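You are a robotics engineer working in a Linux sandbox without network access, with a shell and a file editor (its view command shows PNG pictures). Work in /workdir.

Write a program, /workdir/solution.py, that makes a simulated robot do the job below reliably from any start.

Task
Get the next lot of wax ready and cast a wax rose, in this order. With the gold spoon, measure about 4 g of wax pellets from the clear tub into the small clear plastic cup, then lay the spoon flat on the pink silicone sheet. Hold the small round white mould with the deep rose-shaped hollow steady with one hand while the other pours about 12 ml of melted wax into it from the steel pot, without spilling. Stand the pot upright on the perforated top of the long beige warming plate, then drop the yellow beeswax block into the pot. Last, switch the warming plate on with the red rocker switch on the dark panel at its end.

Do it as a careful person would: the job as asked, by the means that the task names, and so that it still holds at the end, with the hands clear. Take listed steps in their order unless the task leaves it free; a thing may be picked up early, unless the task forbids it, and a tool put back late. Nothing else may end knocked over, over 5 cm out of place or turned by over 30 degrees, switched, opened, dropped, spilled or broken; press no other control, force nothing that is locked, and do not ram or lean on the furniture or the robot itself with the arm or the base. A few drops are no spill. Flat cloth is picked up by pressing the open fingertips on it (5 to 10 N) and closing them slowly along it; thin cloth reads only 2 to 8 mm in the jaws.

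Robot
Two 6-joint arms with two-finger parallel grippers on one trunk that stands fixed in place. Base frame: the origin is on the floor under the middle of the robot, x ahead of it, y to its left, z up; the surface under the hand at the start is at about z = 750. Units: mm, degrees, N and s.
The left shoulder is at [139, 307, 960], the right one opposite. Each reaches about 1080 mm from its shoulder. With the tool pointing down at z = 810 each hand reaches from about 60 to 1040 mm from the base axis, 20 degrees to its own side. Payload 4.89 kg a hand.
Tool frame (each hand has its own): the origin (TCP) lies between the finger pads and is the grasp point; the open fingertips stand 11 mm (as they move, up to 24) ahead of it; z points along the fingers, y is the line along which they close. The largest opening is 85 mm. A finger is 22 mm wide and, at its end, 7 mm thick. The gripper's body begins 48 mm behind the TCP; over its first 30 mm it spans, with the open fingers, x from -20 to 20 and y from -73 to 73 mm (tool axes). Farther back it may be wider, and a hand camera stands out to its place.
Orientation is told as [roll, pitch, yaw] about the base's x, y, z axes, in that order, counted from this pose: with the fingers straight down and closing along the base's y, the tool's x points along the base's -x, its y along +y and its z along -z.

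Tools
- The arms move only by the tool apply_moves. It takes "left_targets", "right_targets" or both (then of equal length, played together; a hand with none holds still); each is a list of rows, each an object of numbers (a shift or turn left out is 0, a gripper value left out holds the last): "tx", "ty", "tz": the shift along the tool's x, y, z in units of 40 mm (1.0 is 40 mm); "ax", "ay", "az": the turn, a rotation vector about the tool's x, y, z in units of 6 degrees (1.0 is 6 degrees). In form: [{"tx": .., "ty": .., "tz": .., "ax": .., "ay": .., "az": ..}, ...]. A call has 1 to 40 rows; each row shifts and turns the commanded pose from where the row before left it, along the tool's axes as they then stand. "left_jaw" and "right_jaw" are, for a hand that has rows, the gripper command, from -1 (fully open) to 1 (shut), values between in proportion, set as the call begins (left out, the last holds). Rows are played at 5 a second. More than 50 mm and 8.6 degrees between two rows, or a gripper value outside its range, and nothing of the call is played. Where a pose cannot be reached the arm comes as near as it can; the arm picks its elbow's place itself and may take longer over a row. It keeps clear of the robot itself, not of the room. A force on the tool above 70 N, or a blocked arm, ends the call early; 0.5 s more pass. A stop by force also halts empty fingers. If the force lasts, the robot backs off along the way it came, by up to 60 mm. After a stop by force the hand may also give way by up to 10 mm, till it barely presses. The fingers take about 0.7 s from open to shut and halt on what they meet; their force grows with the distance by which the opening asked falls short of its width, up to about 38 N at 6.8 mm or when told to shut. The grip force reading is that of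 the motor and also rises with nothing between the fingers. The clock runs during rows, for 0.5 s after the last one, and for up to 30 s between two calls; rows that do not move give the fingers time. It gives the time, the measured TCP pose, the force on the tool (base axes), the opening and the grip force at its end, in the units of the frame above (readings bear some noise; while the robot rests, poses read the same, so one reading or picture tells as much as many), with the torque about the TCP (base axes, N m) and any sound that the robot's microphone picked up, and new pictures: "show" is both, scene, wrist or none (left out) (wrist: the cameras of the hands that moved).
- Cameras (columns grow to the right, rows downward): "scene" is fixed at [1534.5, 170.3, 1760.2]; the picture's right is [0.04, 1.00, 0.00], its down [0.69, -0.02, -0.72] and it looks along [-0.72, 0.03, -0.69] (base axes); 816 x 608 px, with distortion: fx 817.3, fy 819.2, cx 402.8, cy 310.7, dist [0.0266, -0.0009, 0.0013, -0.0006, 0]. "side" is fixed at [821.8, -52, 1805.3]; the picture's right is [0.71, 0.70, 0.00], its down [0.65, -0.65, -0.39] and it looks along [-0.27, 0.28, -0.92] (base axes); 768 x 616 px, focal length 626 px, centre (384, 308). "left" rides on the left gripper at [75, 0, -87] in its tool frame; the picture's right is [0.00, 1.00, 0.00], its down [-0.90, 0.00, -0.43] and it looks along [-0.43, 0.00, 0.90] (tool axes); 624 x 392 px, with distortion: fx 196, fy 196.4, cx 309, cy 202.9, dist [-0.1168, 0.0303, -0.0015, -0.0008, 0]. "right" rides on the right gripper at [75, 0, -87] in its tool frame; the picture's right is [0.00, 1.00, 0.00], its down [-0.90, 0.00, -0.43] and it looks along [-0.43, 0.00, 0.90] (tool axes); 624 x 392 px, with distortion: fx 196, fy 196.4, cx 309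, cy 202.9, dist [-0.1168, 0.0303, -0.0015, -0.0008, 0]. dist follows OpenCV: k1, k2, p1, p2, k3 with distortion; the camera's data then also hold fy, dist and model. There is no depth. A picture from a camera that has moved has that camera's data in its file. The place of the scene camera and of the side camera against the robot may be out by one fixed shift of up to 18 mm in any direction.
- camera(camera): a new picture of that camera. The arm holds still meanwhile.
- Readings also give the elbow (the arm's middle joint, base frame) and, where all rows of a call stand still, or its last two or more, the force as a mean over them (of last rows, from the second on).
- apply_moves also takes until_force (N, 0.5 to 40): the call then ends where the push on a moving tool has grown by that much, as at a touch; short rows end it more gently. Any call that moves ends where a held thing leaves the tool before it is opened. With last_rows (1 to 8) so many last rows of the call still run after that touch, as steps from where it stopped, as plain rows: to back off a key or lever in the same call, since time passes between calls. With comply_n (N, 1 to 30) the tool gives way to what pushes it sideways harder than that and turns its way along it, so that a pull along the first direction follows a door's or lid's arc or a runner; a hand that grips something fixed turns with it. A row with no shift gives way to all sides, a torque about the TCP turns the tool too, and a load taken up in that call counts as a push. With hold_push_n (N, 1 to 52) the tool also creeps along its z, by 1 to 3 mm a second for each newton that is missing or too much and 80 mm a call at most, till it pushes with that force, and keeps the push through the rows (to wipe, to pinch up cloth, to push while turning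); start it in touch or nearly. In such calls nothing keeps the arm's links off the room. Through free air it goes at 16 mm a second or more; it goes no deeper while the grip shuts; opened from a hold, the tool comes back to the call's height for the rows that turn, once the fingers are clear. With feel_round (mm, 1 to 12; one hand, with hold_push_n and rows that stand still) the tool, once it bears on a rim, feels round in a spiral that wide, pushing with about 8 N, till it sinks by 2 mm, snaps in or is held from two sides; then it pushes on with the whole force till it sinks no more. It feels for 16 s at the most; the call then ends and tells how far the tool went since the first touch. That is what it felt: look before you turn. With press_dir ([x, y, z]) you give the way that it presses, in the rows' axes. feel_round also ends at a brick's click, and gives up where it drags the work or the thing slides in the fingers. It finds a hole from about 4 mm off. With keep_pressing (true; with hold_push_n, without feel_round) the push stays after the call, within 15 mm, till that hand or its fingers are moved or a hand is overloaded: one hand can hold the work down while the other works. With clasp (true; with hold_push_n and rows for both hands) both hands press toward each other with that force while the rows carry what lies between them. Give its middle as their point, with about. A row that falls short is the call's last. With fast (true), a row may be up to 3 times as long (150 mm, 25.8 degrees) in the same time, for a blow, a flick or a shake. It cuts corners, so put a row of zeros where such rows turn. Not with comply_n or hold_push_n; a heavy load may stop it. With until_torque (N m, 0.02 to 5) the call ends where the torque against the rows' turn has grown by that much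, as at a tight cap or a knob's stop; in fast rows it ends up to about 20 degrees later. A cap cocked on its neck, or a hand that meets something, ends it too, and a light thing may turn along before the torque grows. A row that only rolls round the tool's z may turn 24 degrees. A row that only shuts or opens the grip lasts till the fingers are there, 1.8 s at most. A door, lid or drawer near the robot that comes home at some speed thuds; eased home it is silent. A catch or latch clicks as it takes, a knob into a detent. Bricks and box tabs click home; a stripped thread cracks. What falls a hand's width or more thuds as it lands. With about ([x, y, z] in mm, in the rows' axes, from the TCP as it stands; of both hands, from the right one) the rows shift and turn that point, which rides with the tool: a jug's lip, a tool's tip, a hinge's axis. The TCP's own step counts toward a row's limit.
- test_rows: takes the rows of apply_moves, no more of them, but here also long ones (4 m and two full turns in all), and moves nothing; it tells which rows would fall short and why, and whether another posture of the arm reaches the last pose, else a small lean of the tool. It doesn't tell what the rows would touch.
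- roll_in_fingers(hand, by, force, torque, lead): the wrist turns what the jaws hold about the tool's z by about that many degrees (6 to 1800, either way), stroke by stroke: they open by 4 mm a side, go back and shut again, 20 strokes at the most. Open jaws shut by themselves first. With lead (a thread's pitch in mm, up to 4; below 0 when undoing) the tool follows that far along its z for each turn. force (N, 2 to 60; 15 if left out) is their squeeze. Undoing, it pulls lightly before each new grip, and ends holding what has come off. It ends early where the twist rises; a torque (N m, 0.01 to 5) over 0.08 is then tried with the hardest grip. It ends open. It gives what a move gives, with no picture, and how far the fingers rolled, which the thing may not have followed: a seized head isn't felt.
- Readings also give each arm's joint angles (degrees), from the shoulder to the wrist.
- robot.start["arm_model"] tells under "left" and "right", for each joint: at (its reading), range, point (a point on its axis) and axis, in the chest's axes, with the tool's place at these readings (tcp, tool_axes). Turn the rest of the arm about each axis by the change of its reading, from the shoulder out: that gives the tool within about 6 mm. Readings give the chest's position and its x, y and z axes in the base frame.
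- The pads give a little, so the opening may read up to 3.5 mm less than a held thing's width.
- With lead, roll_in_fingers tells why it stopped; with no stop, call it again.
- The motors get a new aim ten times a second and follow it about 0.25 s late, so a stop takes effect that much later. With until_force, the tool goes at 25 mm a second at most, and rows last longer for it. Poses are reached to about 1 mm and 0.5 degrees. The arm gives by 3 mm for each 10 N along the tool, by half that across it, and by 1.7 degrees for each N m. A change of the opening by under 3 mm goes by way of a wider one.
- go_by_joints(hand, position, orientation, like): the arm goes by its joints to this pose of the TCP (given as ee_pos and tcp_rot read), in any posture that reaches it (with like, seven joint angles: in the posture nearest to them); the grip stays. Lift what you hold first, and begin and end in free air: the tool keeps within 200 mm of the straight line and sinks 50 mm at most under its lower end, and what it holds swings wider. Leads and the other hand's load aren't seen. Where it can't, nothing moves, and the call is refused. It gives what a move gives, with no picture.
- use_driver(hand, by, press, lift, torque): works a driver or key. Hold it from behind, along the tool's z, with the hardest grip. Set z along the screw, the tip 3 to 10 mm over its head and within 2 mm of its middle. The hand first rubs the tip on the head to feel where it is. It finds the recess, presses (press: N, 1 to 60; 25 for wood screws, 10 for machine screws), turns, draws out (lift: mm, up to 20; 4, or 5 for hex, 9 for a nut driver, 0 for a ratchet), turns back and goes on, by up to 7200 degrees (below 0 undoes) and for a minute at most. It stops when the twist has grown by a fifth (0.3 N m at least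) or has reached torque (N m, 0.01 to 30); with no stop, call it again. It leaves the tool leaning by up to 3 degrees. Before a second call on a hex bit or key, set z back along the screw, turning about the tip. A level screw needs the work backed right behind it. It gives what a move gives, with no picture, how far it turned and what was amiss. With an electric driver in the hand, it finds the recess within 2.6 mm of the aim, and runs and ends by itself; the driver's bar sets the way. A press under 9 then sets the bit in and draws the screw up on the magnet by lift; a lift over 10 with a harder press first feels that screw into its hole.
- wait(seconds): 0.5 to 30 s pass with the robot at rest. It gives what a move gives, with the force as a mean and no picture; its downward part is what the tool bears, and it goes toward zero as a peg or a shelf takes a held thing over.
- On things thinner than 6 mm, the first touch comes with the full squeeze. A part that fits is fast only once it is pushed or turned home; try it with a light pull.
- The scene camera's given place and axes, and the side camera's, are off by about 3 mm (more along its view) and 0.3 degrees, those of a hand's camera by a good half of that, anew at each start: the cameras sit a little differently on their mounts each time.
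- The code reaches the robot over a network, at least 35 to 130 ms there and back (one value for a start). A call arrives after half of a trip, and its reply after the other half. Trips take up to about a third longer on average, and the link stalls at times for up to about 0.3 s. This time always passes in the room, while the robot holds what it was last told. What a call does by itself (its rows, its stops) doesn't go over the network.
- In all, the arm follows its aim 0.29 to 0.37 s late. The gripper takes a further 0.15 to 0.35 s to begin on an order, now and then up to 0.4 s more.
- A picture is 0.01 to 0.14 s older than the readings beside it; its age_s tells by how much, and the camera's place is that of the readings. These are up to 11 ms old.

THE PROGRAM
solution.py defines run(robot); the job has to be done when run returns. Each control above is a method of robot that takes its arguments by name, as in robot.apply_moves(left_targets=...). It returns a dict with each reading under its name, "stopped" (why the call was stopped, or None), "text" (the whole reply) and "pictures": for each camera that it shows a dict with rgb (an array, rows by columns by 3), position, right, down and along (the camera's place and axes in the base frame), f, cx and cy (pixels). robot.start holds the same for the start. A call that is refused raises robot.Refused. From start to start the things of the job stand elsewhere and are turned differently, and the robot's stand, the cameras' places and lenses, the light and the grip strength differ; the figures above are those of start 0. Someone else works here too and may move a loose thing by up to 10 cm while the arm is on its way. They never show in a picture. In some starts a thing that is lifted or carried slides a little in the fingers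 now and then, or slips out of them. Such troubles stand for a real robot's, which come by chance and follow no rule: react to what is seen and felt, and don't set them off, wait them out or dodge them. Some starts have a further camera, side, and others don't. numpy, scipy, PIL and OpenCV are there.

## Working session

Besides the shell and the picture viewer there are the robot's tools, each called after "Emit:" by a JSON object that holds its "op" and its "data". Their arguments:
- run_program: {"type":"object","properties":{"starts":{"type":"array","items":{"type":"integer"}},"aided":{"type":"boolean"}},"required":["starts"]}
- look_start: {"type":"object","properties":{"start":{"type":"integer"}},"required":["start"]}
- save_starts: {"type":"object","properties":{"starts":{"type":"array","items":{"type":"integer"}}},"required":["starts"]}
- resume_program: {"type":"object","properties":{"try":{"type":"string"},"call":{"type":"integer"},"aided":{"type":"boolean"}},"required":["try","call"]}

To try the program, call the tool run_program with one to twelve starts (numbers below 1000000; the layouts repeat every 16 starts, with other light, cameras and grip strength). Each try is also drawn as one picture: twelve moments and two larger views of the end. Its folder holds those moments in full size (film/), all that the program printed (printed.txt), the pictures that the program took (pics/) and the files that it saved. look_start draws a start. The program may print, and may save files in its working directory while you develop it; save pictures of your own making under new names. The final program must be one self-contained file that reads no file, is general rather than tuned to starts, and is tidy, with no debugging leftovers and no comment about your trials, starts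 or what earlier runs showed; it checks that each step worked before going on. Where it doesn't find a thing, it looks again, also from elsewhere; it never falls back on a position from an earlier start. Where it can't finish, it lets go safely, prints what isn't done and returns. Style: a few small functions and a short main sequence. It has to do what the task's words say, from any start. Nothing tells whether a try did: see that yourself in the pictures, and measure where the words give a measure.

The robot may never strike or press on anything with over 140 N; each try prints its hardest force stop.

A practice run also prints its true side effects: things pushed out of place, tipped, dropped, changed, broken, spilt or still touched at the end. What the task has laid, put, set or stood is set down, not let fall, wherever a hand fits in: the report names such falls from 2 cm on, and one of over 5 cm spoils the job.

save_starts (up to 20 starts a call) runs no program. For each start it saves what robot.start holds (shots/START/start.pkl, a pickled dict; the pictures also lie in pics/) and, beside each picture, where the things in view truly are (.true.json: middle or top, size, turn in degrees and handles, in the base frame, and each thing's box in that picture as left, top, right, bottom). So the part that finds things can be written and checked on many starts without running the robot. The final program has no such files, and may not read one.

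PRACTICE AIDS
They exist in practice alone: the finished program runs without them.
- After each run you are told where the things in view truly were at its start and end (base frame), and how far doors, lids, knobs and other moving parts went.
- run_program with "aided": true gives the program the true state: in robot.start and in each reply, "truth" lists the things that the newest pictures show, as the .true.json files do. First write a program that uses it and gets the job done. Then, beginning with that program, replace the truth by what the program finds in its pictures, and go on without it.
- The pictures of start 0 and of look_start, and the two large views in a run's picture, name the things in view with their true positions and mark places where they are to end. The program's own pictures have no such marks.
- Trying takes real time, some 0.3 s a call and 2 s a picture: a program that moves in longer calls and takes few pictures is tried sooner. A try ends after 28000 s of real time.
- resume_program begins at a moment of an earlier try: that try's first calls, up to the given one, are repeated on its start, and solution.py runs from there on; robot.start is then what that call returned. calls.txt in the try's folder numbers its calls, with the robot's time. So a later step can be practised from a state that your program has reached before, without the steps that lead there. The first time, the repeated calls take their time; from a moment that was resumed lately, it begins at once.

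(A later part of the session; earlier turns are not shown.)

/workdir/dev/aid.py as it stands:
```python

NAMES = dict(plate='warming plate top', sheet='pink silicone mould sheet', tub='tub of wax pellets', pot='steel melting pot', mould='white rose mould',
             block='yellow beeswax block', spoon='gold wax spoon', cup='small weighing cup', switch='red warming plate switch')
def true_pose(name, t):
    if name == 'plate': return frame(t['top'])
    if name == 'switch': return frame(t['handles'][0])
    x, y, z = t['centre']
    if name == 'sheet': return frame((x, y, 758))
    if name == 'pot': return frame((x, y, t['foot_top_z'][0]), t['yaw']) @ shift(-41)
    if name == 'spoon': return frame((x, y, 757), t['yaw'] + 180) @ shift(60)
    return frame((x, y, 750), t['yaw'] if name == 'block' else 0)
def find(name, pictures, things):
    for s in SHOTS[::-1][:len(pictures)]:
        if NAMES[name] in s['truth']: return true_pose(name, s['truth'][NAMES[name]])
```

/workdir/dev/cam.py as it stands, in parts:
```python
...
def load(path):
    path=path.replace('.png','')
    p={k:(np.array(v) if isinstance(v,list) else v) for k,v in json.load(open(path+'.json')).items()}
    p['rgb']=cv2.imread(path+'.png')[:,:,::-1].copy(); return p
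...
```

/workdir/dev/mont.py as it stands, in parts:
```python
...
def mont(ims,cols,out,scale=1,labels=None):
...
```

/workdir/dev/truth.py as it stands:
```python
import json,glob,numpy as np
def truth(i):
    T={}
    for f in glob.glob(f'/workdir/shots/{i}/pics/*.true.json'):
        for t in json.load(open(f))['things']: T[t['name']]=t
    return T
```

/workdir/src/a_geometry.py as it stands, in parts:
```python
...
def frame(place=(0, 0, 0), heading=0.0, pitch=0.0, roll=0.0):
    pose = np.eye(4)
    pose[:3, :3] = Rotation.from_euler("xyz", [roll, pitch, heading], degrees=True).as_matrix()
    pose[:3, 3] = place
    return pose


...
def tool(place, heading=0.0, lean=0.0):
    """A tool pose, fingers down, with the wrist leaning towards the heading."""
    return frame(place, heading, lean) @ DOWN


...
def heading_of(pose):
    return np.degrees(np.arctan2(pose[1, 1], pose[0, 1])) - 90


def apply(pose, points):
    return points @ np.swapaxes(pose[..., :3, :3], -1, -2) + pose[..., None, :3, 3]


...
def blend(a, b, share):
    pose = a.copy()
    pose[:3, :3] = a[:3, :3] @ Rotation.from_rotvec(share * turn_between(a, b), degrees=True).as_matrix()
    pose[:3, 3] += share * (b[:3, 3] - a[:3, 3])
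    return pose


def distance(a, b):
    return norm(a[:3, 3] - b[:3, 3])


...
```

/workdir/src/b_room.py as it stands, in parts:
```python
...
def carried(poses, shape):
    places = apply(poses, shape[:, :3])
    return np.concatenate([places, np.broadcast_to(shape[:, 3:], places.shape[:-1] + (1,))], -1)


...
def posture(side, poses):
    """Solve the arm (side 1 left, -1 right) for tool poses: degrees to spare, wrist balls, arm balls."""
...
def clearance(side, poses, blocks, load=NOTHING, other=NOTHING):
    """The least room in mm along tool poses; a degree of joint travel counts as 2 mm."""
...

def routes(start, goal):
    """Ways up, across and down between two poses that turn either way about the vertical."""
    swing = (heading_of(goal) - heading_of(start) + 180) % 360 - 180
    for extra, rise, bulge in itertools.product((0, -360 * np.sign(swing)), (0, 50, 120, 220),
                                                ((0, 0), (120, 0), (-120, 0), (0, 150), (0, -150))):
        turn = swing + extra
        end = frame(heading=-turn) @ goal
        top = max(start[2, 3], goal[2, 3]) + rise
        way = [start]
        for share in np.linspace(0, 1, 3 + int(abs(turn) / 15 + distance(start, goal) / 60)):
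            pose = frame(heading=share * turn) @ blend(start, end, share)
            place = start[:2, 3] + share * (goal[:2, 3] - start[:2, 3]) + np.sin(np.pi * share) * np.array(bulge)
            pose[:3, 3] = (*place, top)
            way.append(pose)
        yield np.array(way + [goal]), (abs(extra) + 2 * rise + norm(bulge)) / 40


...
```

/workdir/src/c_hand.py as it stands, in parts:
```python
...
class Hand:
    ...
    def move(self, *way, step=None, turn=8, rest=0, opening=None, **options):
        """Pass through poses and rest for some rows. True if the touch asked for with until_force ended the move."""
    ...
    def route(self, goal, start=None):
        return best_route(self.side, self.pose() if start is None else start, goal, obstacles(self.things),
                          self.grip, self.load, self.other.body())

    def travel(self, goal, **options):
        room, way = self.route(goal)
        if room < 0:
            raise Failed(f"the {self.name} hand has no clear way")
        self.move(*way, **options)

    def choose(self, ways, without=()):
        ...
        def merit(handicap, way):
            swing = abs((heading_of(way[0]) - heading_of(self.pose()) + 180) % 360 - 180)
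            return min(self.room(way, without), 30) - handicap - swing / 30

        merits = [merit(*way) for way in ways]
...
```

```bash
cd /workdir; tail -22 /tmp/dry/start0/log.txt | cut -c1-170 | head -8; tail -22 /tmp/dry/start8/log.txt | cut -c1-170 | head -6; python - <<'EOF'
exec(open('src/a_geometry.py').read()+open('src/b_room.py').read())
for h in range(0,360,30): print(h,posture(1,np.array([tool((480,420,1080),h)]))[0],posture(1,np.array([tool((814,482,860),h)]))[0])
EOF
```

```text
89 220.4 measure_pellets/tip_into_cup l 23 [549.3, 147.1, 894.6] [0.0, -70.0, 30.0] F [0, 0, 0] w 4.3 0 ['']
90 222.8 measure_pellets/tip_into_cup l 9 [582.8, 166.5, 862.0] [-0.0, -0.0, 30.0] F [0, 0, 0] w 4.3 0 ['']
91 223.6 measure_pellets/tip_into_cup/spoonful/look l 1 [582.8, 166.5, 862.0] [-0.0, -0.0, 30.0] F [0, 0, 0] w 4.3 0 ['']
92 232.2 lay_spoon/approach/travel/travel l 40 [893.0, 475.0, 885.0] [0.0, -0.0, -0.0] F [0, 0, 0] w 4.3 0 ['']
93 233.0 lay_spoon/approach/locate/look l 1 [893.0, 475.0, 885.0] [0.0, -0.0, -0.0] F [0, 0, 0] w 4.3 0 ['']
94 235.6 lay_spoon/set_down l 10 [893.0, 475.0, 794.0] [0.0, -0.0, -0.0] F [0, 0, 0] w 4.3 0 ['']
95 237.8 lay_spoon/set_down l 17 [893.0, 475.0, 782.7] [0.0, -0.0, -0.0] F [0, 0, 0] w 4.3 0 ['']
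96 239.4 lay_spoon/set_down/let_go l 5 [893.0, 475.0, 782.7] [0.0, -0.0, -0.0] F [0, 0, 0] w 22.0 0 ['']
179 449.0 drop_block/let_go l 5 [827.0, 247.0, 976.7] [0.0, -0.0, -90.0] F [0, 0, 0] w 42.0 0 ['']
180 450.0 drop_block l 2 [827.0, 197.0, 996.7] [0.0, -0.0, -90.0] F [0, 0, 0] w 42.0 0 ['']
181 450.8 drop_block/look l 1 [827.0, 197.0, 996.7] [0.0, -0.0, -90.0] F [0, 0, 0] w 42.0 0 ['']
182 459.4 switch_on/approach/travel/travel l 40 [887.0, 490.7, 952.6] [-0.0, 45.0, 90.0] F [0, 0, 0] w 50.0 0 ['']
183 460.6 switch_on/approach/travel/travel l 3 [887.0, 490.7, 820.2] [-0.0, 45.0, 90.0] F [0, 0, 0] w 50.0 0 ['']
184 461.4 switch_on/approach/locate/look l 1 [887.0, 490.7, 820.2] [-0.0, 45.0, 90.0] F [0, 0, 0] w 50.0 0 ['']
0 53.91764346356264 52.28942897539187
30 53.91764346356264 52.28942897539187
60 53.91764346356264 52.28942897539187
90 53.91764346356264 52.28942897539187
120 53.91764346356264 52.28942897539187
150 43.60533870429313 39.90286183077353
180 13.60533870429316 9.902861830773531
210 6.39466129570684 10.097138169226497
240 36.39466129570681 40.09713816922641
270 53.91764346356264 52.28942897539187
300 53.91764346356264 52.28942897539187
330 53.91764346356264 52.28942897539187
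```

```bash
cd /workdir; tail -22 /tmp/dry/start0/log.txt | cut -c1-170 | sed -n 9,11p; python - <<'EOF'
exec(open('src/a_geometry.py').read()+open('src/b_room.py').read())
a=tool((893,475,863),0); g=tool((480,420,1080))
for w,d in list(routes(a,g))[:2]:
    print(posture(1,w)[0],[round(posture(1,w[i:i+1])[0]) for i in range(len(w))]); print(w[:,:3,3].round(),[round(heading_of(p)) for p in w])
EOF
```

```text
97 241.2 lay_spoon/set_down/let_go l 6 [893.0, 475.0, 862.7] [0.0, -0.0, -0.0] F [0, 0, 0] w 22.0 0 ['']
98 242.0 lay_spoon/look l 1 [893.0, 475.0, 862.7] [0.0, -0.0, -0.0] F [0, 0, 0] w 22.0 0 ['']
Traceback (most recent call last):
-4.393234550066731 [31, -4, 20, 34, 46, 55, 64, 71, 66, 60, 54, 54]
[[ 893.  475.  863.]
 [ 893.  475. 1080.]
 [ 847.  469. 1080.]
 [ 801.  463. 1080.]
 [ 755.  457. 1080.]
 [ 709.  451. 1080.]
 [ 664.  444. 1080.]
 [ 618.  438. 1080.]
 [ 572.  432. 1080.]
 [ 526.  426. 1080.]
 [ 480.  420. 1080.]
 [ 480.  420. 1080.]] [0, 0, 0, 0, 0, 0, 0, 0, 0, 0, 0, 0]
-4.393234550066731 [31, -4, 0, 6, 16, 27, 40, 53, 66, 65, 54, 54]
[[ 893.  475.  863.]
 [ 893.  475. 1080.]
 [ 888.  469. 1080.]
 [ 878.  463. 1080.]
 [ 859.  457. 1080.]
 [ 828.  451. 1080.]
 [ 782.  444. 1080.]
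 [ 722.  438. 1080.]
 [ 649.  432. 1080.]
 [ 567.  426. 1080.]
 [ 480.  420. 1080.]
 [ 480.  420. 1080.]] [0, 0, 0, 0, 0, 0, 0, 0, 0, 0, 0, 0]
```

```bash
cd /workdir; python - <<'EOF'
s=open('/workdir/src/b_room.py').read()
i=s.index('def routes(')
s=s[:i]+'''def route_poses(start, goal, turn, heights, bulge):
    """Straight up, across between two heights while turning about the vertical, and straight down."""
    end = frame(heading=-turn) @ goal
    way = [start]
    for share in np.linspace(0, 1, 3 + int(abs(turn) / 15 + distance(start, goal) / 40)):
        pose = frame(heading=share * turn) @ blend(start, end, share)
        place = start[:2, 3] + share * (goal[:2, 3] - start[:2, 3]) + np.sin(np.pi * share) * np.array(bulge)
        pose[:3, 3] = (*place, np.interp(share, (0, 1), heights))
        way.append(pose)
    return np.array(way + [goal])


def best_route(side, start, goal, blocks, grip, load, other):
    """The roomiest low and short way for a load (grip: the tool in the load's frame), as (room, poses)."""
    swing = swing_between(start, goal)
    ends = np.array([start[2, 3], goal[2, 3]])
    routes = [((abs(extra) + norm(bulge) + abs(heights - ends).sum()) / 40 + rise / 12, swing + extra, heights + rise, bulge)
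              for extra in (0, np.copysign(360, -swing)) for heights in (ends, np.full(2, ends.max()))
              for rise in (0, 30, 70, 130, 220) for bulge in ((0, 0), (120, 0), (-120, 0), (0, 150), (0, -150))]
    best_merit, best = -np.inf, (-100, None)
    for detour, *route in sorted(routes, key=lambda route: route[0]):
        if 30 - detour <= best_merit:
            break
        way = route_poses(start, goal, *route)
        if posture(side, way @ grip)[0] > -3:
            room = min(clearance(side, way[1:-1] @ grip, blocks, carried(inv(grip), load), other), 30)
            if room - detour + 100 * min(room - 5, 0) > best_merit:
                best_merit, best = room - detour + 100 * min(room - 5, 0), (room, way[1:])
    return best
'''
open('/workdir/src/b_room.py','w').write(s)
s=open('/workdir/src/a_geometry.py').read()
s=s.replace('''def apply(''','''def swing_between(a, b):
    return (heading_of(b) - heading_of(a) + 180) % 360 - 180


def apply(''')
open('/workdir/src/a_geometry.py','w').write(s)
s=open('/workdir/src/c_hand.py').read()
s=s.replace('''            swing = abs((heading_of(way[0]) - heading_of(self.pose()) + 180) % 360 - 180)
            return min(self.room(way, without), 30) - handicap - swing / 30
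''','''            return min(self.room(way, without), 30) - handicap - abs(swing_between(self.pose(), way[0])) / 30
''')
s=s.replace('''        self.move(*way, **options)
''','''        self.move(*thinned(np.concatenate([[self.pose()], way])), **options)
''') if 0 else s
open('/workdir/src/c_hand.py','w').write(s)
EOF
cat src/*.py dev/log.py dev/aid.py /tmp/x1.py > solution.py; python dev/dry.py
```

```text
0 None t 459 cpu 2.5 spare 9 room 30 survey
1 None t 468 cpu 3.3 spare 11 room 30 survey
2 None t 456 cpu 2.8 spare 4 room 30 survey
3 None t 470 cpu 3.3 spare 13 room 27 stand_pot
4 None t 476 cpu 5.1 spare 16 room 21 stand_pot
5 None t 447 cpu 5.0 spare 16 room 20 stand_pot
6 None t 482 cpu 4.1 spare 14 room 30 survey
7 None t 481 cpu 3.8 spare 13 room 24 stand_pot
8 None t 466 cpu 3.7 spare 15 room 30 survey
9 None t 469 cpu 4.6 spare 5 room 9 lay_spoon/approach
10 None t 453 cpu 3.6 spare 16 room 23 stand_pot
11 None t 460 cpu 4.6 spare 13 room 27 stand_pot
12 None t 452 cpu 2.9 spare 16 room 30 survey
13 None t 473 cpu 2.6 spare 16 room 30 survey
14 None t 471 cpu 2.6 spare 10 room 20 cast_rose/hold_mould
15 None t 444 cpu 2.1 spare 16 room 30 survey
```

```bash
cd /workdir; python dev/dry.py 1 2 3 | awk '/EXC/{print; getline; print; next} $10<8'
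```

```text
14 3 t 471 cpu 6.5 spare 3 room 6 measure_pellets/scoop/approach
```

Emit:
{"op": "run_program", "data": {"starts": [0,1,2,3,9,14], "aided": true}}

```text
start 0: the program ran to its end; ended at 485 s after 186 calls; force stops 0; side effects: none; picture: runs/010_start0/film.png
truly, at the start (base frame, mm): gold wax spoon middle [354.0, 311.0, 753.0], turned 86.0 degrees; tub of wax pellets middle [455.0, 546.0, 785.0], turned 37.0 degrees; small weighing cup middle [530.0, 136.0, 773.0], turned -88.0 degrees; pink silicone mould sheet middle [850.0, 475.0, 754.0], turned -89.0 degrees; steel melting pot middle [500.0, -90.0, 788.0], turned -90.0 degrees; white rose mould middle [623.0, -62.0, 768.0], turned 1.0 degrees; warming plate top top [777.0, 247.0, 859.0], turned -90.0 degrees; yellow beeswax block middle [490.0, 302.0, 758.0], turned 68.0 degrees; white wax petal middle [741.0, 621.0, 771.0], turned -73.0 degrees; white petal veiner middle [741.0, 621.0, 760.0], turned -73.0 degrees
truly, at the end (base frame, mm): gold wax spoon middle [852.0, 475.0, 761.0], turned 0.0 degrees; tub of wax pellets middle [459.0, 552.0, 785.0], turned 38.0 degrees; small weighing cup middle [530.0, 136.0, 773.0], turned -88.0 degrees; pink silicone mould sheet middle [850.0, 475.0, 754.0], turned -89.0 degrees; steel melting pot middle [778.0, 208.0, 897.0], turned -91.0 degrees; white rose mould middle [622.0, -60.0, 768.0], turned 0.0 degrees; warming plate top top [777.0, 247.0, 859.0], turned -90.0 degrees; yellow beeswax block middle [777.0, 249.0, 871.0], turned 73.0 degrees; red warming plate switch middle [837.0, 412.0, 781.0], turned to 10.0 degrees (shut -10.0, open 10.0); warming plate minus key middle [727.0, 407.0, 781.0], slid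 to -0.0 (shut 0.0, open 2.0); warming plate plus key middle [752.0, 408.0, 781.0], slid to -0.0 (shut 0.0, open 2.0); dial middle [800.0, -390.0, 798.0], turned to 0.0 degrees (shut 0.0, open 355.0); warming plate cord middle [699.0, -240.0, 757.0]; warming plate middle [788.0, 263.0, 804.0], turned -88.0 degrees; kitchen timer middle [800.0, -390.0, 767.0], turned -90.0 degrees
truly, parts that move: fan button slides from 0 (shut) to 2 (open) mm: -0 at the start, -0 to -0 on the way, -0 at the end; dial turns from 0 (shut) to 355 (open) degrees: 0 at the start, 0 to 0 on the way, 0 at the end; ring clamp screw turns from 0 (shut) to 360 (open) degrees: 0 at the start, 0 to 0 on the way, 0 at the end; microscope carriage slides from 0 (shut) to 85 (open) mm: 0.1 at the start, 0.1 to 0.1 on the way, 0.1 at the end; sprung tweezer leaf turns from 0 (shut) to 6 (open) degrees: -0 at the start, -0 to -0 on the way, -0 at the end; hot plate knob turns from 0 (shut) to 240 (open) degrees: 0 at the start, 0 to 0 on the way, 0 at the end; fan rotor turns from 0 (shut) to 360 (open) degrees: 0 at the start, 0 to 0 on the way, 0 at the end; warming plate minus key slides from 0 (shut) to 2 (open) mm: -0 at the start, -0 to -0 on the way, -0 at the end

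start 1: the program ran to its end; ended at 502 s after 188 calls; force stops 0; side effects: none; picture: runs/010_start1/film.png
truly, at the start (base frame, mm): gold wax spoon middle [407.0, 460.0, 753.0], turned 149.0 degrees; tub of wax pellets middle [585.0, 543.0, 785.0], turned 124.0 degrees; small weighing cup middle [380.0, 225.0, 773.0], turned 115.0 degrees; pink silicone mould sheet middle [850.0, 475.0, 754.0], turned -89.0 degrees; steel melting pot middle [470.0, -83.0, 788.0], turned -90.0 degrees; white rose mould middle [627.0, -298.0, 768.0], turned -108.0 degrees; warming plate top top [777.0, 247.0, 859.0], turned -90.0 degrees; yellow beeswax block middle [489.0, 193.0, 758.0], turned 85.0 degrees; red warming plate switch middle [837.0, 412.0, 781.0], turned to -10.0 degrees (shut -10.0, open 10.0); warming plate minus key middle [727.0, 407.0, 781.0], slid to -0.0 (shut 0.0, open 2.0); fan button middle [804.0, 41.0, 779.0], slid to -0.0 (shut 0.0, open 2.0); warming plate plus key middle [752.0, 408.0, 781.0], slid to -0.0 (shut 0.0, open 2.0); blue hand fan middle [825.0, 47.0, 768.0], turned -74.0 degrees; warming plate cord middle [699.0, -240.0, 757.0]; white wax petal middle [741.0, 621.0, 771.0], turned -73.0 degrees
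truly, at the end (base frame, mm): gold wax spoon middle [849.0, 475.0, 761.0], turned 0.0 degrees; tub of wax pellets middle [584.0, 546.0, 785.0], turned 121.0 degrees; small weighing cup middle [380.0, 225.0, 773.0], turned 115.0 degrees; pink silicone mould sheet middle [850.0, 475.0, 754.0], turned -89.0 degrees; steel melting pot middle [777.0, 202.0, 897.0], turned -90.0 degrees; white rose mould middle [629.0, -298.0, 768.0], turned -106.0 degrees; warming plate top top [777.0, 247.0, 859.0], turned -90.0 degrees; yellow beeswax block middle [778.0, 243.0, 871.0], turned 88.0 degrees; red warming plate switch middle [837.0, 412.0, 781.0], turned to 10.0 degrees (shut -10.0, open 10.0); warming plate minus key middle [727.0, 407.0, 781.0], slid to -0.0 (shut 0.0, open 2.0); warming plate plus key middle [752.0, 408.0, 781.0], slid to -0.0 (shut 0.0, open 2.0); warming plate plug middle [773.0, -558.0, 807.0], turned -90.0 degrees; dial middle [800.0, -390.0, 798.0], turned to 0.0 degrees (shut 0.0, open 355.0); warming plate cord middle [699.0, -240.0, 757.0]; warming plate middle [788.0, 263.0, 804.0], turned -88.0 degrees; kitchen timer middle [800.0, -390.0, 767.0], turned -90.0 degrees
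truly, parts that move: red warming plate switch turns from -10 (shut) to 10 (open) degrees: -10 at the start, -10 to 10 on the way, 10 at the end; warming plate minus key slides from 0 (shut) to 2 (open) mm: -0 at the start, -0 to -0 on the way, -0 at the end; fan button slides from 0 (shut) to 2 (open) mm: -0 at the start, -0 to -0 on the way, -0 at the end; warming plate plus key slides from 0 (shut) to 2 (open) mm: -0 at the start, -0 to -0 on the way, -0 at the end; dial turns from 0 (shut) to 355 (open) degrees: 0 at the start, 0 to 0 on the way, 0 at the end; ring clamp screw turns from 0 (shut) to 360 (open) degrees: 0 at the start, 0 to 0 on the way, 0 at the end; microscope carriage slides from 0 (shut) to 85 (open) mm: 0.1 at the start, 0.1 to 0.1 on the way, 0.1 at the end; hot plate knob turns from 0 (shut) to 240 (open) degrees: 0 at the start, 0 to 0 on the way, 0 at the end

start 2: the program ran to its end; ended at 495 s after 188 calls; force stops 0; side effects: none; picture: runs/010_start2/film.png
truly, at the start (base frame, mm): gold wax spoon middle [467.0, 523.0, 753.0], turned 16.0 degrees; tub of wax pellets middle [468.0, 388.0, 785.0], turned -161.0 degrees; small weighing cup middle [353.0, 162.0, 773.0], turned 35.0 degrees; pink silicone mould sheet middle [800.0, 475.0, 754.0], turned -89.0 degrees; steel melting pot middle [379.0, -126.0, 788.0], turned 98.0 degrees; white rose mould middle [579.0, -167.0, 768.0], turned -179.0 degrees; warming plate top top [727.0, 247.0, 859.0], turned -90.0 degrees; yellow beeswax block middle [308.0, 317.0, 758.0], turned 10.0 degrees; red warming plate switch middle [787.0, 412.0, 781.0], turned to -10.0 degrees (shut -10.0, open 10.0); fan button middle [754.0, 41.0, 779.0], slid to -0.0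 (shut 0.0, open 2.0); warming plate minus key middle [677.0, 407.0, 781.0], slid to -0.0 (shut 0.0, open 2.0); white wax petal middle [691.0, 621.0, 771.0], turned -73.0 degrees; warming plate cord middle [649.0, -240.0, 757.0]; warming plate plus key middle [702.0, 408.0, 781.0], slid to -0.0 (shut 0.0, open 2.0); white petal veiner middle [691.0, 621.0, 760.0], turned -73.0 degrees; blue hand fan middle [775.0, 47.0, 768.0], turned -74.0 degrees
truly, at the end (base frame, mm): gold wax spoon middle [801.0, 475.0, 761.0], turned 0.0 degrees; tub of wax pellets middle [470.0, 390.0, 785.0], turned -158.0 degrees; small weighing cup middle [353.0, 162.0, 773.0], turned 35.0 degrees; pink silicone mould sheet middle [800.0, 475.0, 754.0], turned -89.0 degrees; steel melting pot middle [738.0, 206.0, 897.0], turned -75.0 degrees; white rose mould middle [580.0, -166.0, 768.0], turned -179.0 degrees; warming plate top top [727.0, 247.0, 859.0], turned -90.0 degrees; yellow beeswax block middle [728.0, 246.0, 871.0], turned 14.0 degrees; red warming plate switch middle [787.0, 412.0, 781.0], turned to 10.0 degrees (shut -10.0, open 10.0); warming plate minus key middle [677.0, 407.0, 781.0], slid to -0.0 (shut 0.0, open 2.0); warming plate plus key middle [702.0, 408.0, 781.0], slid to -0.0 (shut 0.0, open 2.0); warming plate plug middle [723.0, -558.0, 807.0], turned -90.0 degrees; dial middle [750.0, -390.0, 798.0], turned to 0.0 degrees (shut 0.0, open 355.0); warming plate cord middle [649.0, -240.0, 757.0]; warming plate middle [738.0, 263.0, 804.0], turned -88.0 degrees; kitchen timer middle [750.0, -390.0, 767.0], turned -90.0 degrees
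truly, parts that move: red warming plate switch turns from -10 (shut) to 10 (open) degrees: -10 at the start, -10 to 10 on the way, 10 at the end; fan button slides from 0 (shut) to 2 (open) mm: -0 at the start, -0 to -0 on the way, -0 at the end; warming plate minus key slides from 0 (shut) to 2 (open) mm: -0 at the start, -0 to -0 on the way, -0 at the end; warming plate plus key slides from 0 (shut) to 2 (open) mm: -0 at the start, -0 to -0 on the way, -0 at the end; hot plate knob turns from 0 (shut) to 240 (open) degrees: 0 at the start, 0 to 0 on the way, 0 at the end; dial turns from 0 (shut) to 355 (open) degrees: 0 at the start, 0 to 0 on the way, 0 at the end; ring clamp screw turns from 0 (shut) to 360 (open) degrees: 0 at the start, 0 to 0 on the way, 0 at the end; microscope carriage slides from 0 (shut) to 85 (open) mm: 0.1 at the start, 0.1 to 0.1 on the way, 0.1 at the end

start 3: the program ran to its end; ended at 455 s after 163 calls; force stops 0; side effects: spilled 16 ml or g; melting pot is still touched; something was spilt; picture: runs/010_start3/film.png
truly, at the start (base frame, mm): gold wax spoon middle [386.0, 268.0, 753.0], turned 47.0 degrees; tub of wax pellets middle [433.0, 557.0, 785.0], turned -58.0 degrees; small weighing cup middle [585.0, 162.0, 773.0], turned 107.0 degrees; pink silicone mould sheet middle [850.0, 525.0, 754.0], turned -89.0 degrees; steel melting pot middle [553.0, -52.0, 788.0], turned -96.0 degrees; white rose mould middle [450.0, -280.0, 768.0], turned -144.0 degrees; warming plate top top [777.0, 297.0, 859.0], turned -90.0 degrees; yellow beeswax block middle [379.0, 80.0, 758.0], turned -103.0 degrees; warming plate middle [788.0, 313.0, 804.0], turned -88.0 degrees; white wax petal middle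 [741.0, 671.0, 771.0], turned -73.0 degrees; white petal veiner middle [741.0, 671.0, 760.0], turned -73.0 degrees; orange modelling tool middle [817.0, 638.0, 760.0], turned -132.0 degrees; warming plate cord middle [699.0, -190.0, 757.0]; hot plate knob middle [785.0, 738.0, 773.0], turned to 0.0 degrees (shut 0.0, open 240.0); fan button middle [804.0, 91.0, 779.0], slid to -0.0 (shut 0.0, open 2.0); blue hand fan middle [825.0, 97.0, 768.0], turned -74.0 degrees
truly, at the end (base frame, mm): gold wax spoon middle [853.0, 525.0, 761.0], turned 0.0 degrees; tub of wax pellets middle [433.0, 557.0, 785.0], turned -58.0 degrees; small weighing cup middle [585.0, 162.0, 773.0], turned 107.0 degrees; pink silicone mould sheet middle [850.0, 525.0, 754.0], turned -89.0 degrees; steel melting pot middle [771.0, 263.0, 902.0], turned -108.0 degrees; white rose mould middle [451.0, -283.0, 768.0], turned -142.0 degrees; warming plate top top [777.0, 297.0, 859.0], turned -90.0 degrees; yellow beeswax block middle [379.0, 80.0, 758.0], turned -103.0 degrees; warming plate middle [788.0, 313.0, 804.0], turned -88.0 degrees; fan button middle [804.0, 91.0, 779.0], slid to -0.0 (shut 0.0, open 2.0); blue hand fan middle [825.0, 97.0, 768.0], turned -74.0 degrees; fan rotor middle [873.0, 111.0, 768.0], turned to 0.0 degrees (shut 0.0, open 360.0); black curved tweezers middle [992.0, 255.0, 752.0], turned -90.0 degrees; sprung tweezer leaf middle [1006.0, 261.0, 752.0], turned to -0.0 degrees (shut 0.0, open 6.0); grey petal veiner middle [1055.0, 210.0, 757.0], turned -90.0 degrees; wax chunk middle [1033.0, 23.0, 797.0], turned -27.0 degrees
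truly, parts that move: hot plate knob turns from 0 (shut) to 240 (open) degrees: 0 at the start, 0 to 0 on the way, 0 at the end; fan button slides from 0 (shut) to 2 (open) mm: -0 at the start, -0 to -0 on the way, -0 at the end; dial turns from 0 (shut) to 355 (open) degrees: 0 at the start, 0 to 0 on the way, 0 at the end; ring clamp screw turns from 0 (shut) to 360 (open) degrees: 0 at the start, 0 to 0 on the way, 0 at the end; microscope carriage slides from 0 (shut) to 85 (open) mm: 0.1 at the start, 0.1 to 0.1 on the way, 0.1 at the end; sprung tweezer leaf turns from 0 (shut) to 6 (open) degrees: -0 at the start, -0 to -0 on the way, -0 at the end; fan rotor turns from 0 (shut) to 360 (open) degrees: 0 at the start, 0 to 0 on the way, 0 at the end; warming plate minus key slides from 0 (shut) to 2 (open) mm: -0 at the start, -0 to -0 on the way, -0 at the end
EXC Failed('the pot touched nothing')

start 9: the program ran to its end; ended at 454 s after 164 calls; force stops 0; side effects: melting pot tipped; spilled 72 ml or g; melting pot is still touched; something was spilt; picture: runs/010_start9/film.png
truly, at the start (base frame, mm): gold wax spoon middle [657.0, 250.0, 753.0], turned -50.0 degrees; tub of wax pellets middle [634.0, 517.0, 785.0], turned -137.0 degrees; small weighing cup middle [652.0, 121.0, 773.0], turned -27.0 degrees; pink silicone mould sheet middle [899.0, 475.0, 754.0], turned -89.0 degrees; steel melting pot middle [601.0, -236.0, 788.0], turned 111.0 degrees; white rose mould middle [407.0, -284.0, 768.0], turned -176.0 degrees; warming plate top top [826.0, 248.0, 859.0], turned -90.0 degrees; yellow beeswax block middle [438.0, 245.0, 758.0], turned -100.0 degrees; white wax petal middle [791.0, 621.0, 771.0], turned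 -73.0 degrees; warming plate middle [838.0, 263.0, 804.0], turned -88.0 degrees; white petal veiner middle [791.0, 621.0, 760.0], turned -73.0 degrees
truly, at the end (base frame, mm): gold wax spoon middle [899.0, 476.0, 760.0], turned 0.0 degrees; tub of wax pellets middle [633.0, 519.0, 785.0], turned -139.0 degrees; small weighing cup middle [653.0, 120.0, 773.0], turned -26.0 degrees; pink silicone mould sheet middle [899.0, 475.0, 754.0], turned -89.0 degrees; steel melting pot middle [833.0, 215.0, 945.0], turned -95.0 degrees; white rose mould middle [409.0, -284.0, 768.0], turned -175.0 degrees; warming plate top top [826.0, 248.0, 859.0], turned -90.0 degrees; yellow beeswax block middle [438.0, 245.0, 758.0], turned -100.0 degrees; warming plate middle [838.0, 263.0, 804.0], turned -88.0 degrees; fan button middle [854.0, 41.0, 779.0], slid to -0.0 (shut 0.0, open 2.0); blue hand fan middle [875.0, 47.0, 768.0], turned -74.0 degrees; fan rotor middle [923.0, 61.0, 768.0], turned to 0.0 degrees (shut 0.0, open 360.0); black curved tweezers middle [1042.0, 206.0, 752.0], turned -90.0 degrees; sprung tweezer leaf middle [1056.0, 212.0, 752.0], turned to -0.0 degrees (shut 0.0, open 6.0); grey petal veiner middle [1104.0, 160.0, 757.0], turned -90.0 degrees; wax chunk middle [1083.0, -27.0, 797.0], turned -27.0 degrees
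truly, parts that move: dial turns from 0 (shut) to 355 (open) degrees: 0 at the start, 0 to 0 on the way, 0 at the end; microscope carriage slides from 0 (shut) to 85 (open) mm: 0.1 at the start, 0.1 to 0.1 on the way, 0.1 at the end; sprung tweezer leaf turns from 0 (shut) to 6 (open) degrees: -0 at the start, -0 to -0 on the way, -0 at the end; fan rotor turns from 0 (shut) to 360 (open) degrees: 0 at the start, 0 to 0 on the way, 0 at the end; fan button slides from 0 (shut) to 2 (open) mm: -0 at the start, -0 to -0 on the way, -0 at the end; hot plate knob turns from 0 (shut) to 240 (open) degrees: 0 at the start, 0 to 0 on the way, 0 at the end; red warming plate switch turns from -10 (shut) to 10 (open) degrees: -10 at the start, -10 to -10 on the way, -10 at the end; warming plate plus key slides from 0 (shut) to 2 (open) mm: -0 at the start, -0 to -0 on the way, -0 at the end
EXC Failed('the pot slipped out of the right hand')

start 14: the program ran to its end; ended at 509 s after 189 calls; force stops 0; side effects: spilled 15 ml or g; something was spilt; picture: runs/010_start14/film.png
truly, at the start (base frame, mm): gold wax spoon middle [447.0, 224.0, 753.0], turned 164.0 degrees; tub of wax pellets middle [473.0, 437.0, 785.0], turned -160.0 degrees; small weighing cup middle [652.0, 90.0, 773.0], turned -159.0 degrees; pink silicone mould sheet middle [900.0, 475.0, 754.0], turned -89.0 degrees; steel melting pot middle [479.0, -221.0, 788.0], turned -80.0 degrees; white rose mould middle [673.0, -76.0, 768.0], turned 9.0 degrees; warming plate top top [827.0, 247.0, 859.0], turned -90.0 degrees; yellow beeswax block middle [451.0, 90.0, 758.0], turned 68.0 degrees; warming plate cord middle [749.0, -240.0, 757.0]; warming plate middle [838.0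, 263.0, 804.0], turned -88.0 degrees; white wax petal middle [791.0, 621.0, 771.0], turned -73.0 degrees; white petal veiner middle [791.0, 621.0, 760.0], turned -73.0 degrees; fan button middle [854.0, 41.0, 779.0], slid to -0.0 (shut 0.0, open 2.0)
truly, at the end (base frame, mm): gold wax spoon middle [900.0, 475.0, 760.0], turned 165.0 degrees; tub of wax pellets middle [473.0, 435.0, 785.0], turned -161.0 degrees; small weighing cup middle [652.0, 90.0, 773.0], turned -159.0 degrees; pink silicone mould sheet middle [900.0, 475.0, 754.0], turned -89.0 degrees; steel melting pot middle [806.0, 211.0, 897.0], turned -120.0 degrees; white rose mould middle [672.0, -74.0, 768.0], turned 5.0 degrees; warming plate top top [827.0, 247.0, 859.0], turned -90.0 degrees; yellow beeswax block middle [827.0, 245.0, 871.0], turned 75.0 degrees; red warming plate switch middle [887.0, 412.0, 781.0], turned to 10.0 degrees (shut -10.0, open 10.0); warming plate minus key middle [777.0, 407.0, 781.0], slid to -0.0 (shut 0.0, open 2.0); warming plate plus key middle [802.0, 408.0, 781.0], slid to -0.0 (shut 0.0, open 2.0)
truly, parts that move: fan button slides from 0 (shut) to 2 (open) mm: -0 at the start, -0 to -0 on the way, -0 at the end; dial turns from 0 (shut) to 355 (open) degrees: 0 at the start, 0 to 0 on the way, 0 at the end; ring clamp screw turns from 0 (shut) to 360 (open) degrees: 0 at the start, 0 to 0 on the way, 0 at the end; microscope carriage slides from 0 (shut) to 85 (open) mm: 0.1 at the start, 0.1 to 0.1 on the way, 0.1 at the end; sprung tweezer leaf turns from 0 (shut) to 6 (open) degrees: -0 at the start, -0 to -0 on the way, -0 at the end; fan rotor turns from 0 (shut) to 360 (open) degrees: 0 at the start, 0 to 0 on the way, 0 at the end; hot plate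 knob turns from 0 (shut) to 240 (open) degrees: 0 at the start, 0 to 0 on the way, 0 at the end; warming plate minus key slides from 0 (shut) to 2 (open) mm: -0 at the start, -0 to -0 on the way, -0 at the end
```

```bash
cd /workdir; for s in 0 1 2 3 9 14; do echo == $s; grep -h -E "POTGRIP|PLAN" runs/010_start$s/log.txt; done; for s in 3 9; do grep -E "stand_pot" runs/010_start$s/log.txt | cut -c1-330; done; cat > dev/shots.py <<'EOF'
import pickle,cv2,numpy as np,glob
def shots(run,tag=None,cam=None):
    out=[]
    for s in pickle.load(open(f'/workdir/runs/{run}/shots.pkl','rb')):
        if (tag is None or tag in s['tag']) and (cam is None or cam==s['cam']):
            p=s['pic']; p['rgb']=cv2.imdecode(p.pop('png'),1); s['run']=run; out.append(s)
    return out
def runs(*pre): return [r.split('/')[-2] for p in pre for r in sorted(glob.glob(f'/workdir/runs/{p}*/shots.pkl'),key=lambda r:int(r.split('start')[-1].split('/')[0].split('_')[0]))]
def bgr(s,crop=None):
    i=s['pic']['rgb'][:,:,::-1]
    return i if crop is None else i[crop[1]:crop[3],crop[0]:crop[2]]
EOF
python - <<'EOF'
import sys; sys.path.insert(0,'dev')
from shots import *; from mont import mont
I=[];L=[]
for r in runs('010'):
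    for s in shots(r,'fill_mould','left'): I.append(bgr(s,(235,170,385,300))); L.append('%s %s'%(r[9:],s['extra'].get('tilt')))
mont(I,8,'/tmp/m.png',1.5,L)
EOF
```

```text
== 0
POTGRIP 0.82 [0.38, -0.96, 58.33] [-0.24, -3.47, -0.18]
PLAN 20 1
POTGRIP 0.76 [0.5, -0.89, 58.37] [-0.47, -3.65, 0.13]
POTGRIP 0.76 [0.18, -0.92, 58.22] [-0.44, -3.9, 0.24]
POTGRIP 0.77 [0.01, -0.68, 57.52] [-0.41, -4.08, 0.28]
POTGRIP 0.78 [-0.04, -0.85, 57.59] [-0.42, -4.44, 0.19]
POTGRIP 0.77 [-0.2, -0.66, 57.12] [-0.4, -4.75, 0.39]
POTGRIP 0.67 [-0.25, -0.55, 56.65] [-0.66, -4.93, 0.29]
== 1
POTGRIP 0.9 [-5.6, -1.05, 52.35] [-0.6, -7.36, 0.27]
PLAN 50 1
POTGRIP 0.79 [-6.38, -0.44, 52.06] [-0.57, -7.12, 0.06]
POTGRIP 0.81 [-6.15, -0.83, 52.14] [-0.61, -6.83, 0.11]
POTGRIP 0.82 [-6.01, -0.54, 52.2] [-0.42, -7.0, 0.03]
POTGRIP 0.83 [-6.11, -0.5, 52.36] [-0.52, -6.99, -0.0]
POTGRIP 0.8 [-6.36, -0.71, 52.27] [-0.63, -6.93, 0.19]
POTGRIP 0.81 [-6.28, -0.44, 52.11] [-0.56, -6.81, 0.07]
== 2
POTGRIP 0.92 [-3.97, 0.61, 51.69] [-0.14, -8.86, -0.3]
PLAN 50 1
POTGRIP 0.87 [-4.37, 0.68, 51.18] [-0.6, -8.6, 0.14]
POTGRIP 0.86 [-4.9, 0.7, 51.25] [-0.54, -8.46, 0.22]
POTGRIP 0.87 [-4.73, 0.6, 51.31] [-0.46, -8.38, 0.27]
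POTGRIP 0.86 [-4.68, 0.72, 51.4] [-0.25, -8.4, 0.19]
POTGRIP 0.87 [-4.87, 0.87, 51.47] [-0.27, -8.4, 0.38]
POTGRIP 0.84 [-5.24, 0.46, 51.53] [-0.22, -8.43, 0.22]
== 3
POTGRIP 0.87 [-2.68, -1.19, 51.88] [-0.34, -7.03, -0.2]
PLAN 30 1
POTGRIP 0.53 [-2.68, -1.19, 51.88] [-0.34, -7.03, -0.2]
POTGRIP 0.53 [-2.68, -1.19, 51.88] [-0.34, -7.03, -0.2]
POTGRIP 0.54 [-2.68, -1.19, 51.88] [-0.34, -7.03, -0.2]
POTGRIP 0.54 [-2.68, -1.19, 51.88] [-0.34, -7.03, -0.2]
POTGRIP 0.34 [-2.68, -1.19, 51.88] [-0.34, -7.03, -0.2]
POTGRIP 0.34 [-2.68, -1.19, 51.88] [-0.34, -7.03, -0.2]
== 9
POTGRIP 0.84 [-3.86, 0.11, 43.94] [0.43, -9.19, 0.28]
PLAN 30 1
POTGRIP 0.42 [-3.86, 0.11, 43.94] [0.43, -9.19, 0.28]
POTGRIP 0.44 [-3.86, 0.11, 43.94] [0.43, -9.19, 0.28]
POTGRIP 0.49 [-3.86, 0.11, 43.94] [0.43, -9.19, 0.28]
POTGRIP 0.51 [-3.86, 0.11, 43.94] [0.43, -9.19, 0.28]
POTGRIP 0.51 [-3.86, 0.11, 43.94] [0.43, -9.19, 0.28]
POTGRIP 0.16 [-3.86, 0.11, 43.94] [0.43, -9.19, 0.28]
== 14
POTGRIP 0.69 [-3.14, 0.36, 45.97] [-0.28, -9.0, 0.38]
PLAN 110 -1
POTGRIP 0.81 [-3.56, 0.33, 45.48] [0.2, -7.96, 0.31]
POTGRIP 0.87 [-3.52, 0.45, 45.58] [0.21, -7.95, 0.12]
POTGRIP 0.88 [-3.71, 0.27, 45.93] [0.18, -7.61, 0.09]
POTGRIP 0.86 [-3.81, 0.41, 46.16] [0.13, -7.7, 0.16]
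POTGRIP 0.86 [-4.27, 0.39, 46.31] [0.16, -7.48, 0.03]
POTGRIP 0.78 [-4.26, 0.57, 46.61] [-0.1, -7.11, 0.16]
156 433.2 stand_pot/park/travel l 24 [480.4, 421.2, 1079.8] [-0.2, 0.1, 0.0] F [0.3, 0.4, -0.8] w 85.2 0.0 
157 434.2 stand_pot/take_pot/check_pot_grip/check_pot_grip/look r 1 [304.9, -450.1, 842.9] [-0.1, 36.6, -60.7] F [1.1, 2.0, -3.5] w 36.3 27.6 
158 435.3 stand_pot/take_pot r 1 [304.9, -450.1, 842.9] [-0.1, 36.6, -60.6] F [0.9, 1.1, -2.8] w 36.3 27.3 
159 444.2 stand_pot/travel r 40 [633.2, 40.3, 945.8] [0.3, 37.5, -92.1] F [0.3, -0.2, -1.4] w 36.9 26.6 ['the right upper arm leant on something, up to 8 N']
160 448.2 stand_pot/travel r 16 [754.9, 226.1, 942.3] [0.4, 37.6, -104.0] F [0.4, 0.4, -3.0] w 36.8 27.0 
161 449.2 stand_pot/look r 1 [754.7, 225.9, 942.3] [0.4, 37.6, -104.0] F [-0.1, -0.2, -1.2] w 36.8 27.0 
162 450.4 stand_pot/set_down r 2 [755.2, 226.1, 924.5] [0.4, 37.6, -104.0] F [-0.6, 0.3, -2.0] w 36.8 27.2 
163 454.6 stand_pot/set_down r 17 [755.0, 227.6, 898.9] [0.3, 37.3, -104.5] F [-0.5, 0.6, -2.0] w 36.8 27.5 
  File "solution.py", line 624, in stand_pot
157 434.2 stand_pot/park/travel l 24 [480.0, 421.1, 1080.7] [0.1, -0.1, -0.1] F [0.0, -0.3, -0.4] w 85.2 0.1 
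158 435.2 stand_pot/take_pot/check_pot_grip/check_pot_grip/look r 1 [259.8, -457.5, 848.8] [-0.8, 39.3, -60.9] F [0.8, 0.9, -1.6] w 24.9 16.1 
159 436.3 stand_pot/take_pot r 1 [259.8, -457.5, 848.8] [-0.8, 39.3, -60.9] F [-0.3, -1.0, -1.8] w 24.9 16.3 
160 446.1 stand_pot/travel r 40 [644.1, -16.2, 946.8] [-0.5, 39.4, -92.2] F [0.4, -0.8, -1.5] w 24.9 16.5 ['the right upper arm leant on something, up to 8 N']
161 450.5 stand_pot/travel r 18 [805.2, 175.3, 947.9] [-0.4, 39.8, -105.2] F [0.4, -0.3, -1.7] w 24.9 16.2 
162 451.4 stand_pot/look r 1 [805.2, 175.3, 947.3] [-0.4, 39.8, -105.2] F [0.5, -0.1, -2.0] w 24.9 16.5 
163 452.6 stand_pot/set_down r 2 [805.3, 175.4, 928.3] [-0.4, 39.5, -105.3] F [0.0, -1.2, -1.7] w 24.9 15.9 
164 454.0 stand_pot/set_down r 17 [804.9, 175.4, 926.2] [-0.4, 39.5, -105.3] F [-0.1, 0.7, -1.7] w 4.1 20.1 ["stopped in row 4 (right hand): the force on the tool changed by as much as was asked; the commanded pose now lies on the row's line, as far along as the tool got"]
  File "solution.py", line 624, in stand_pot
```

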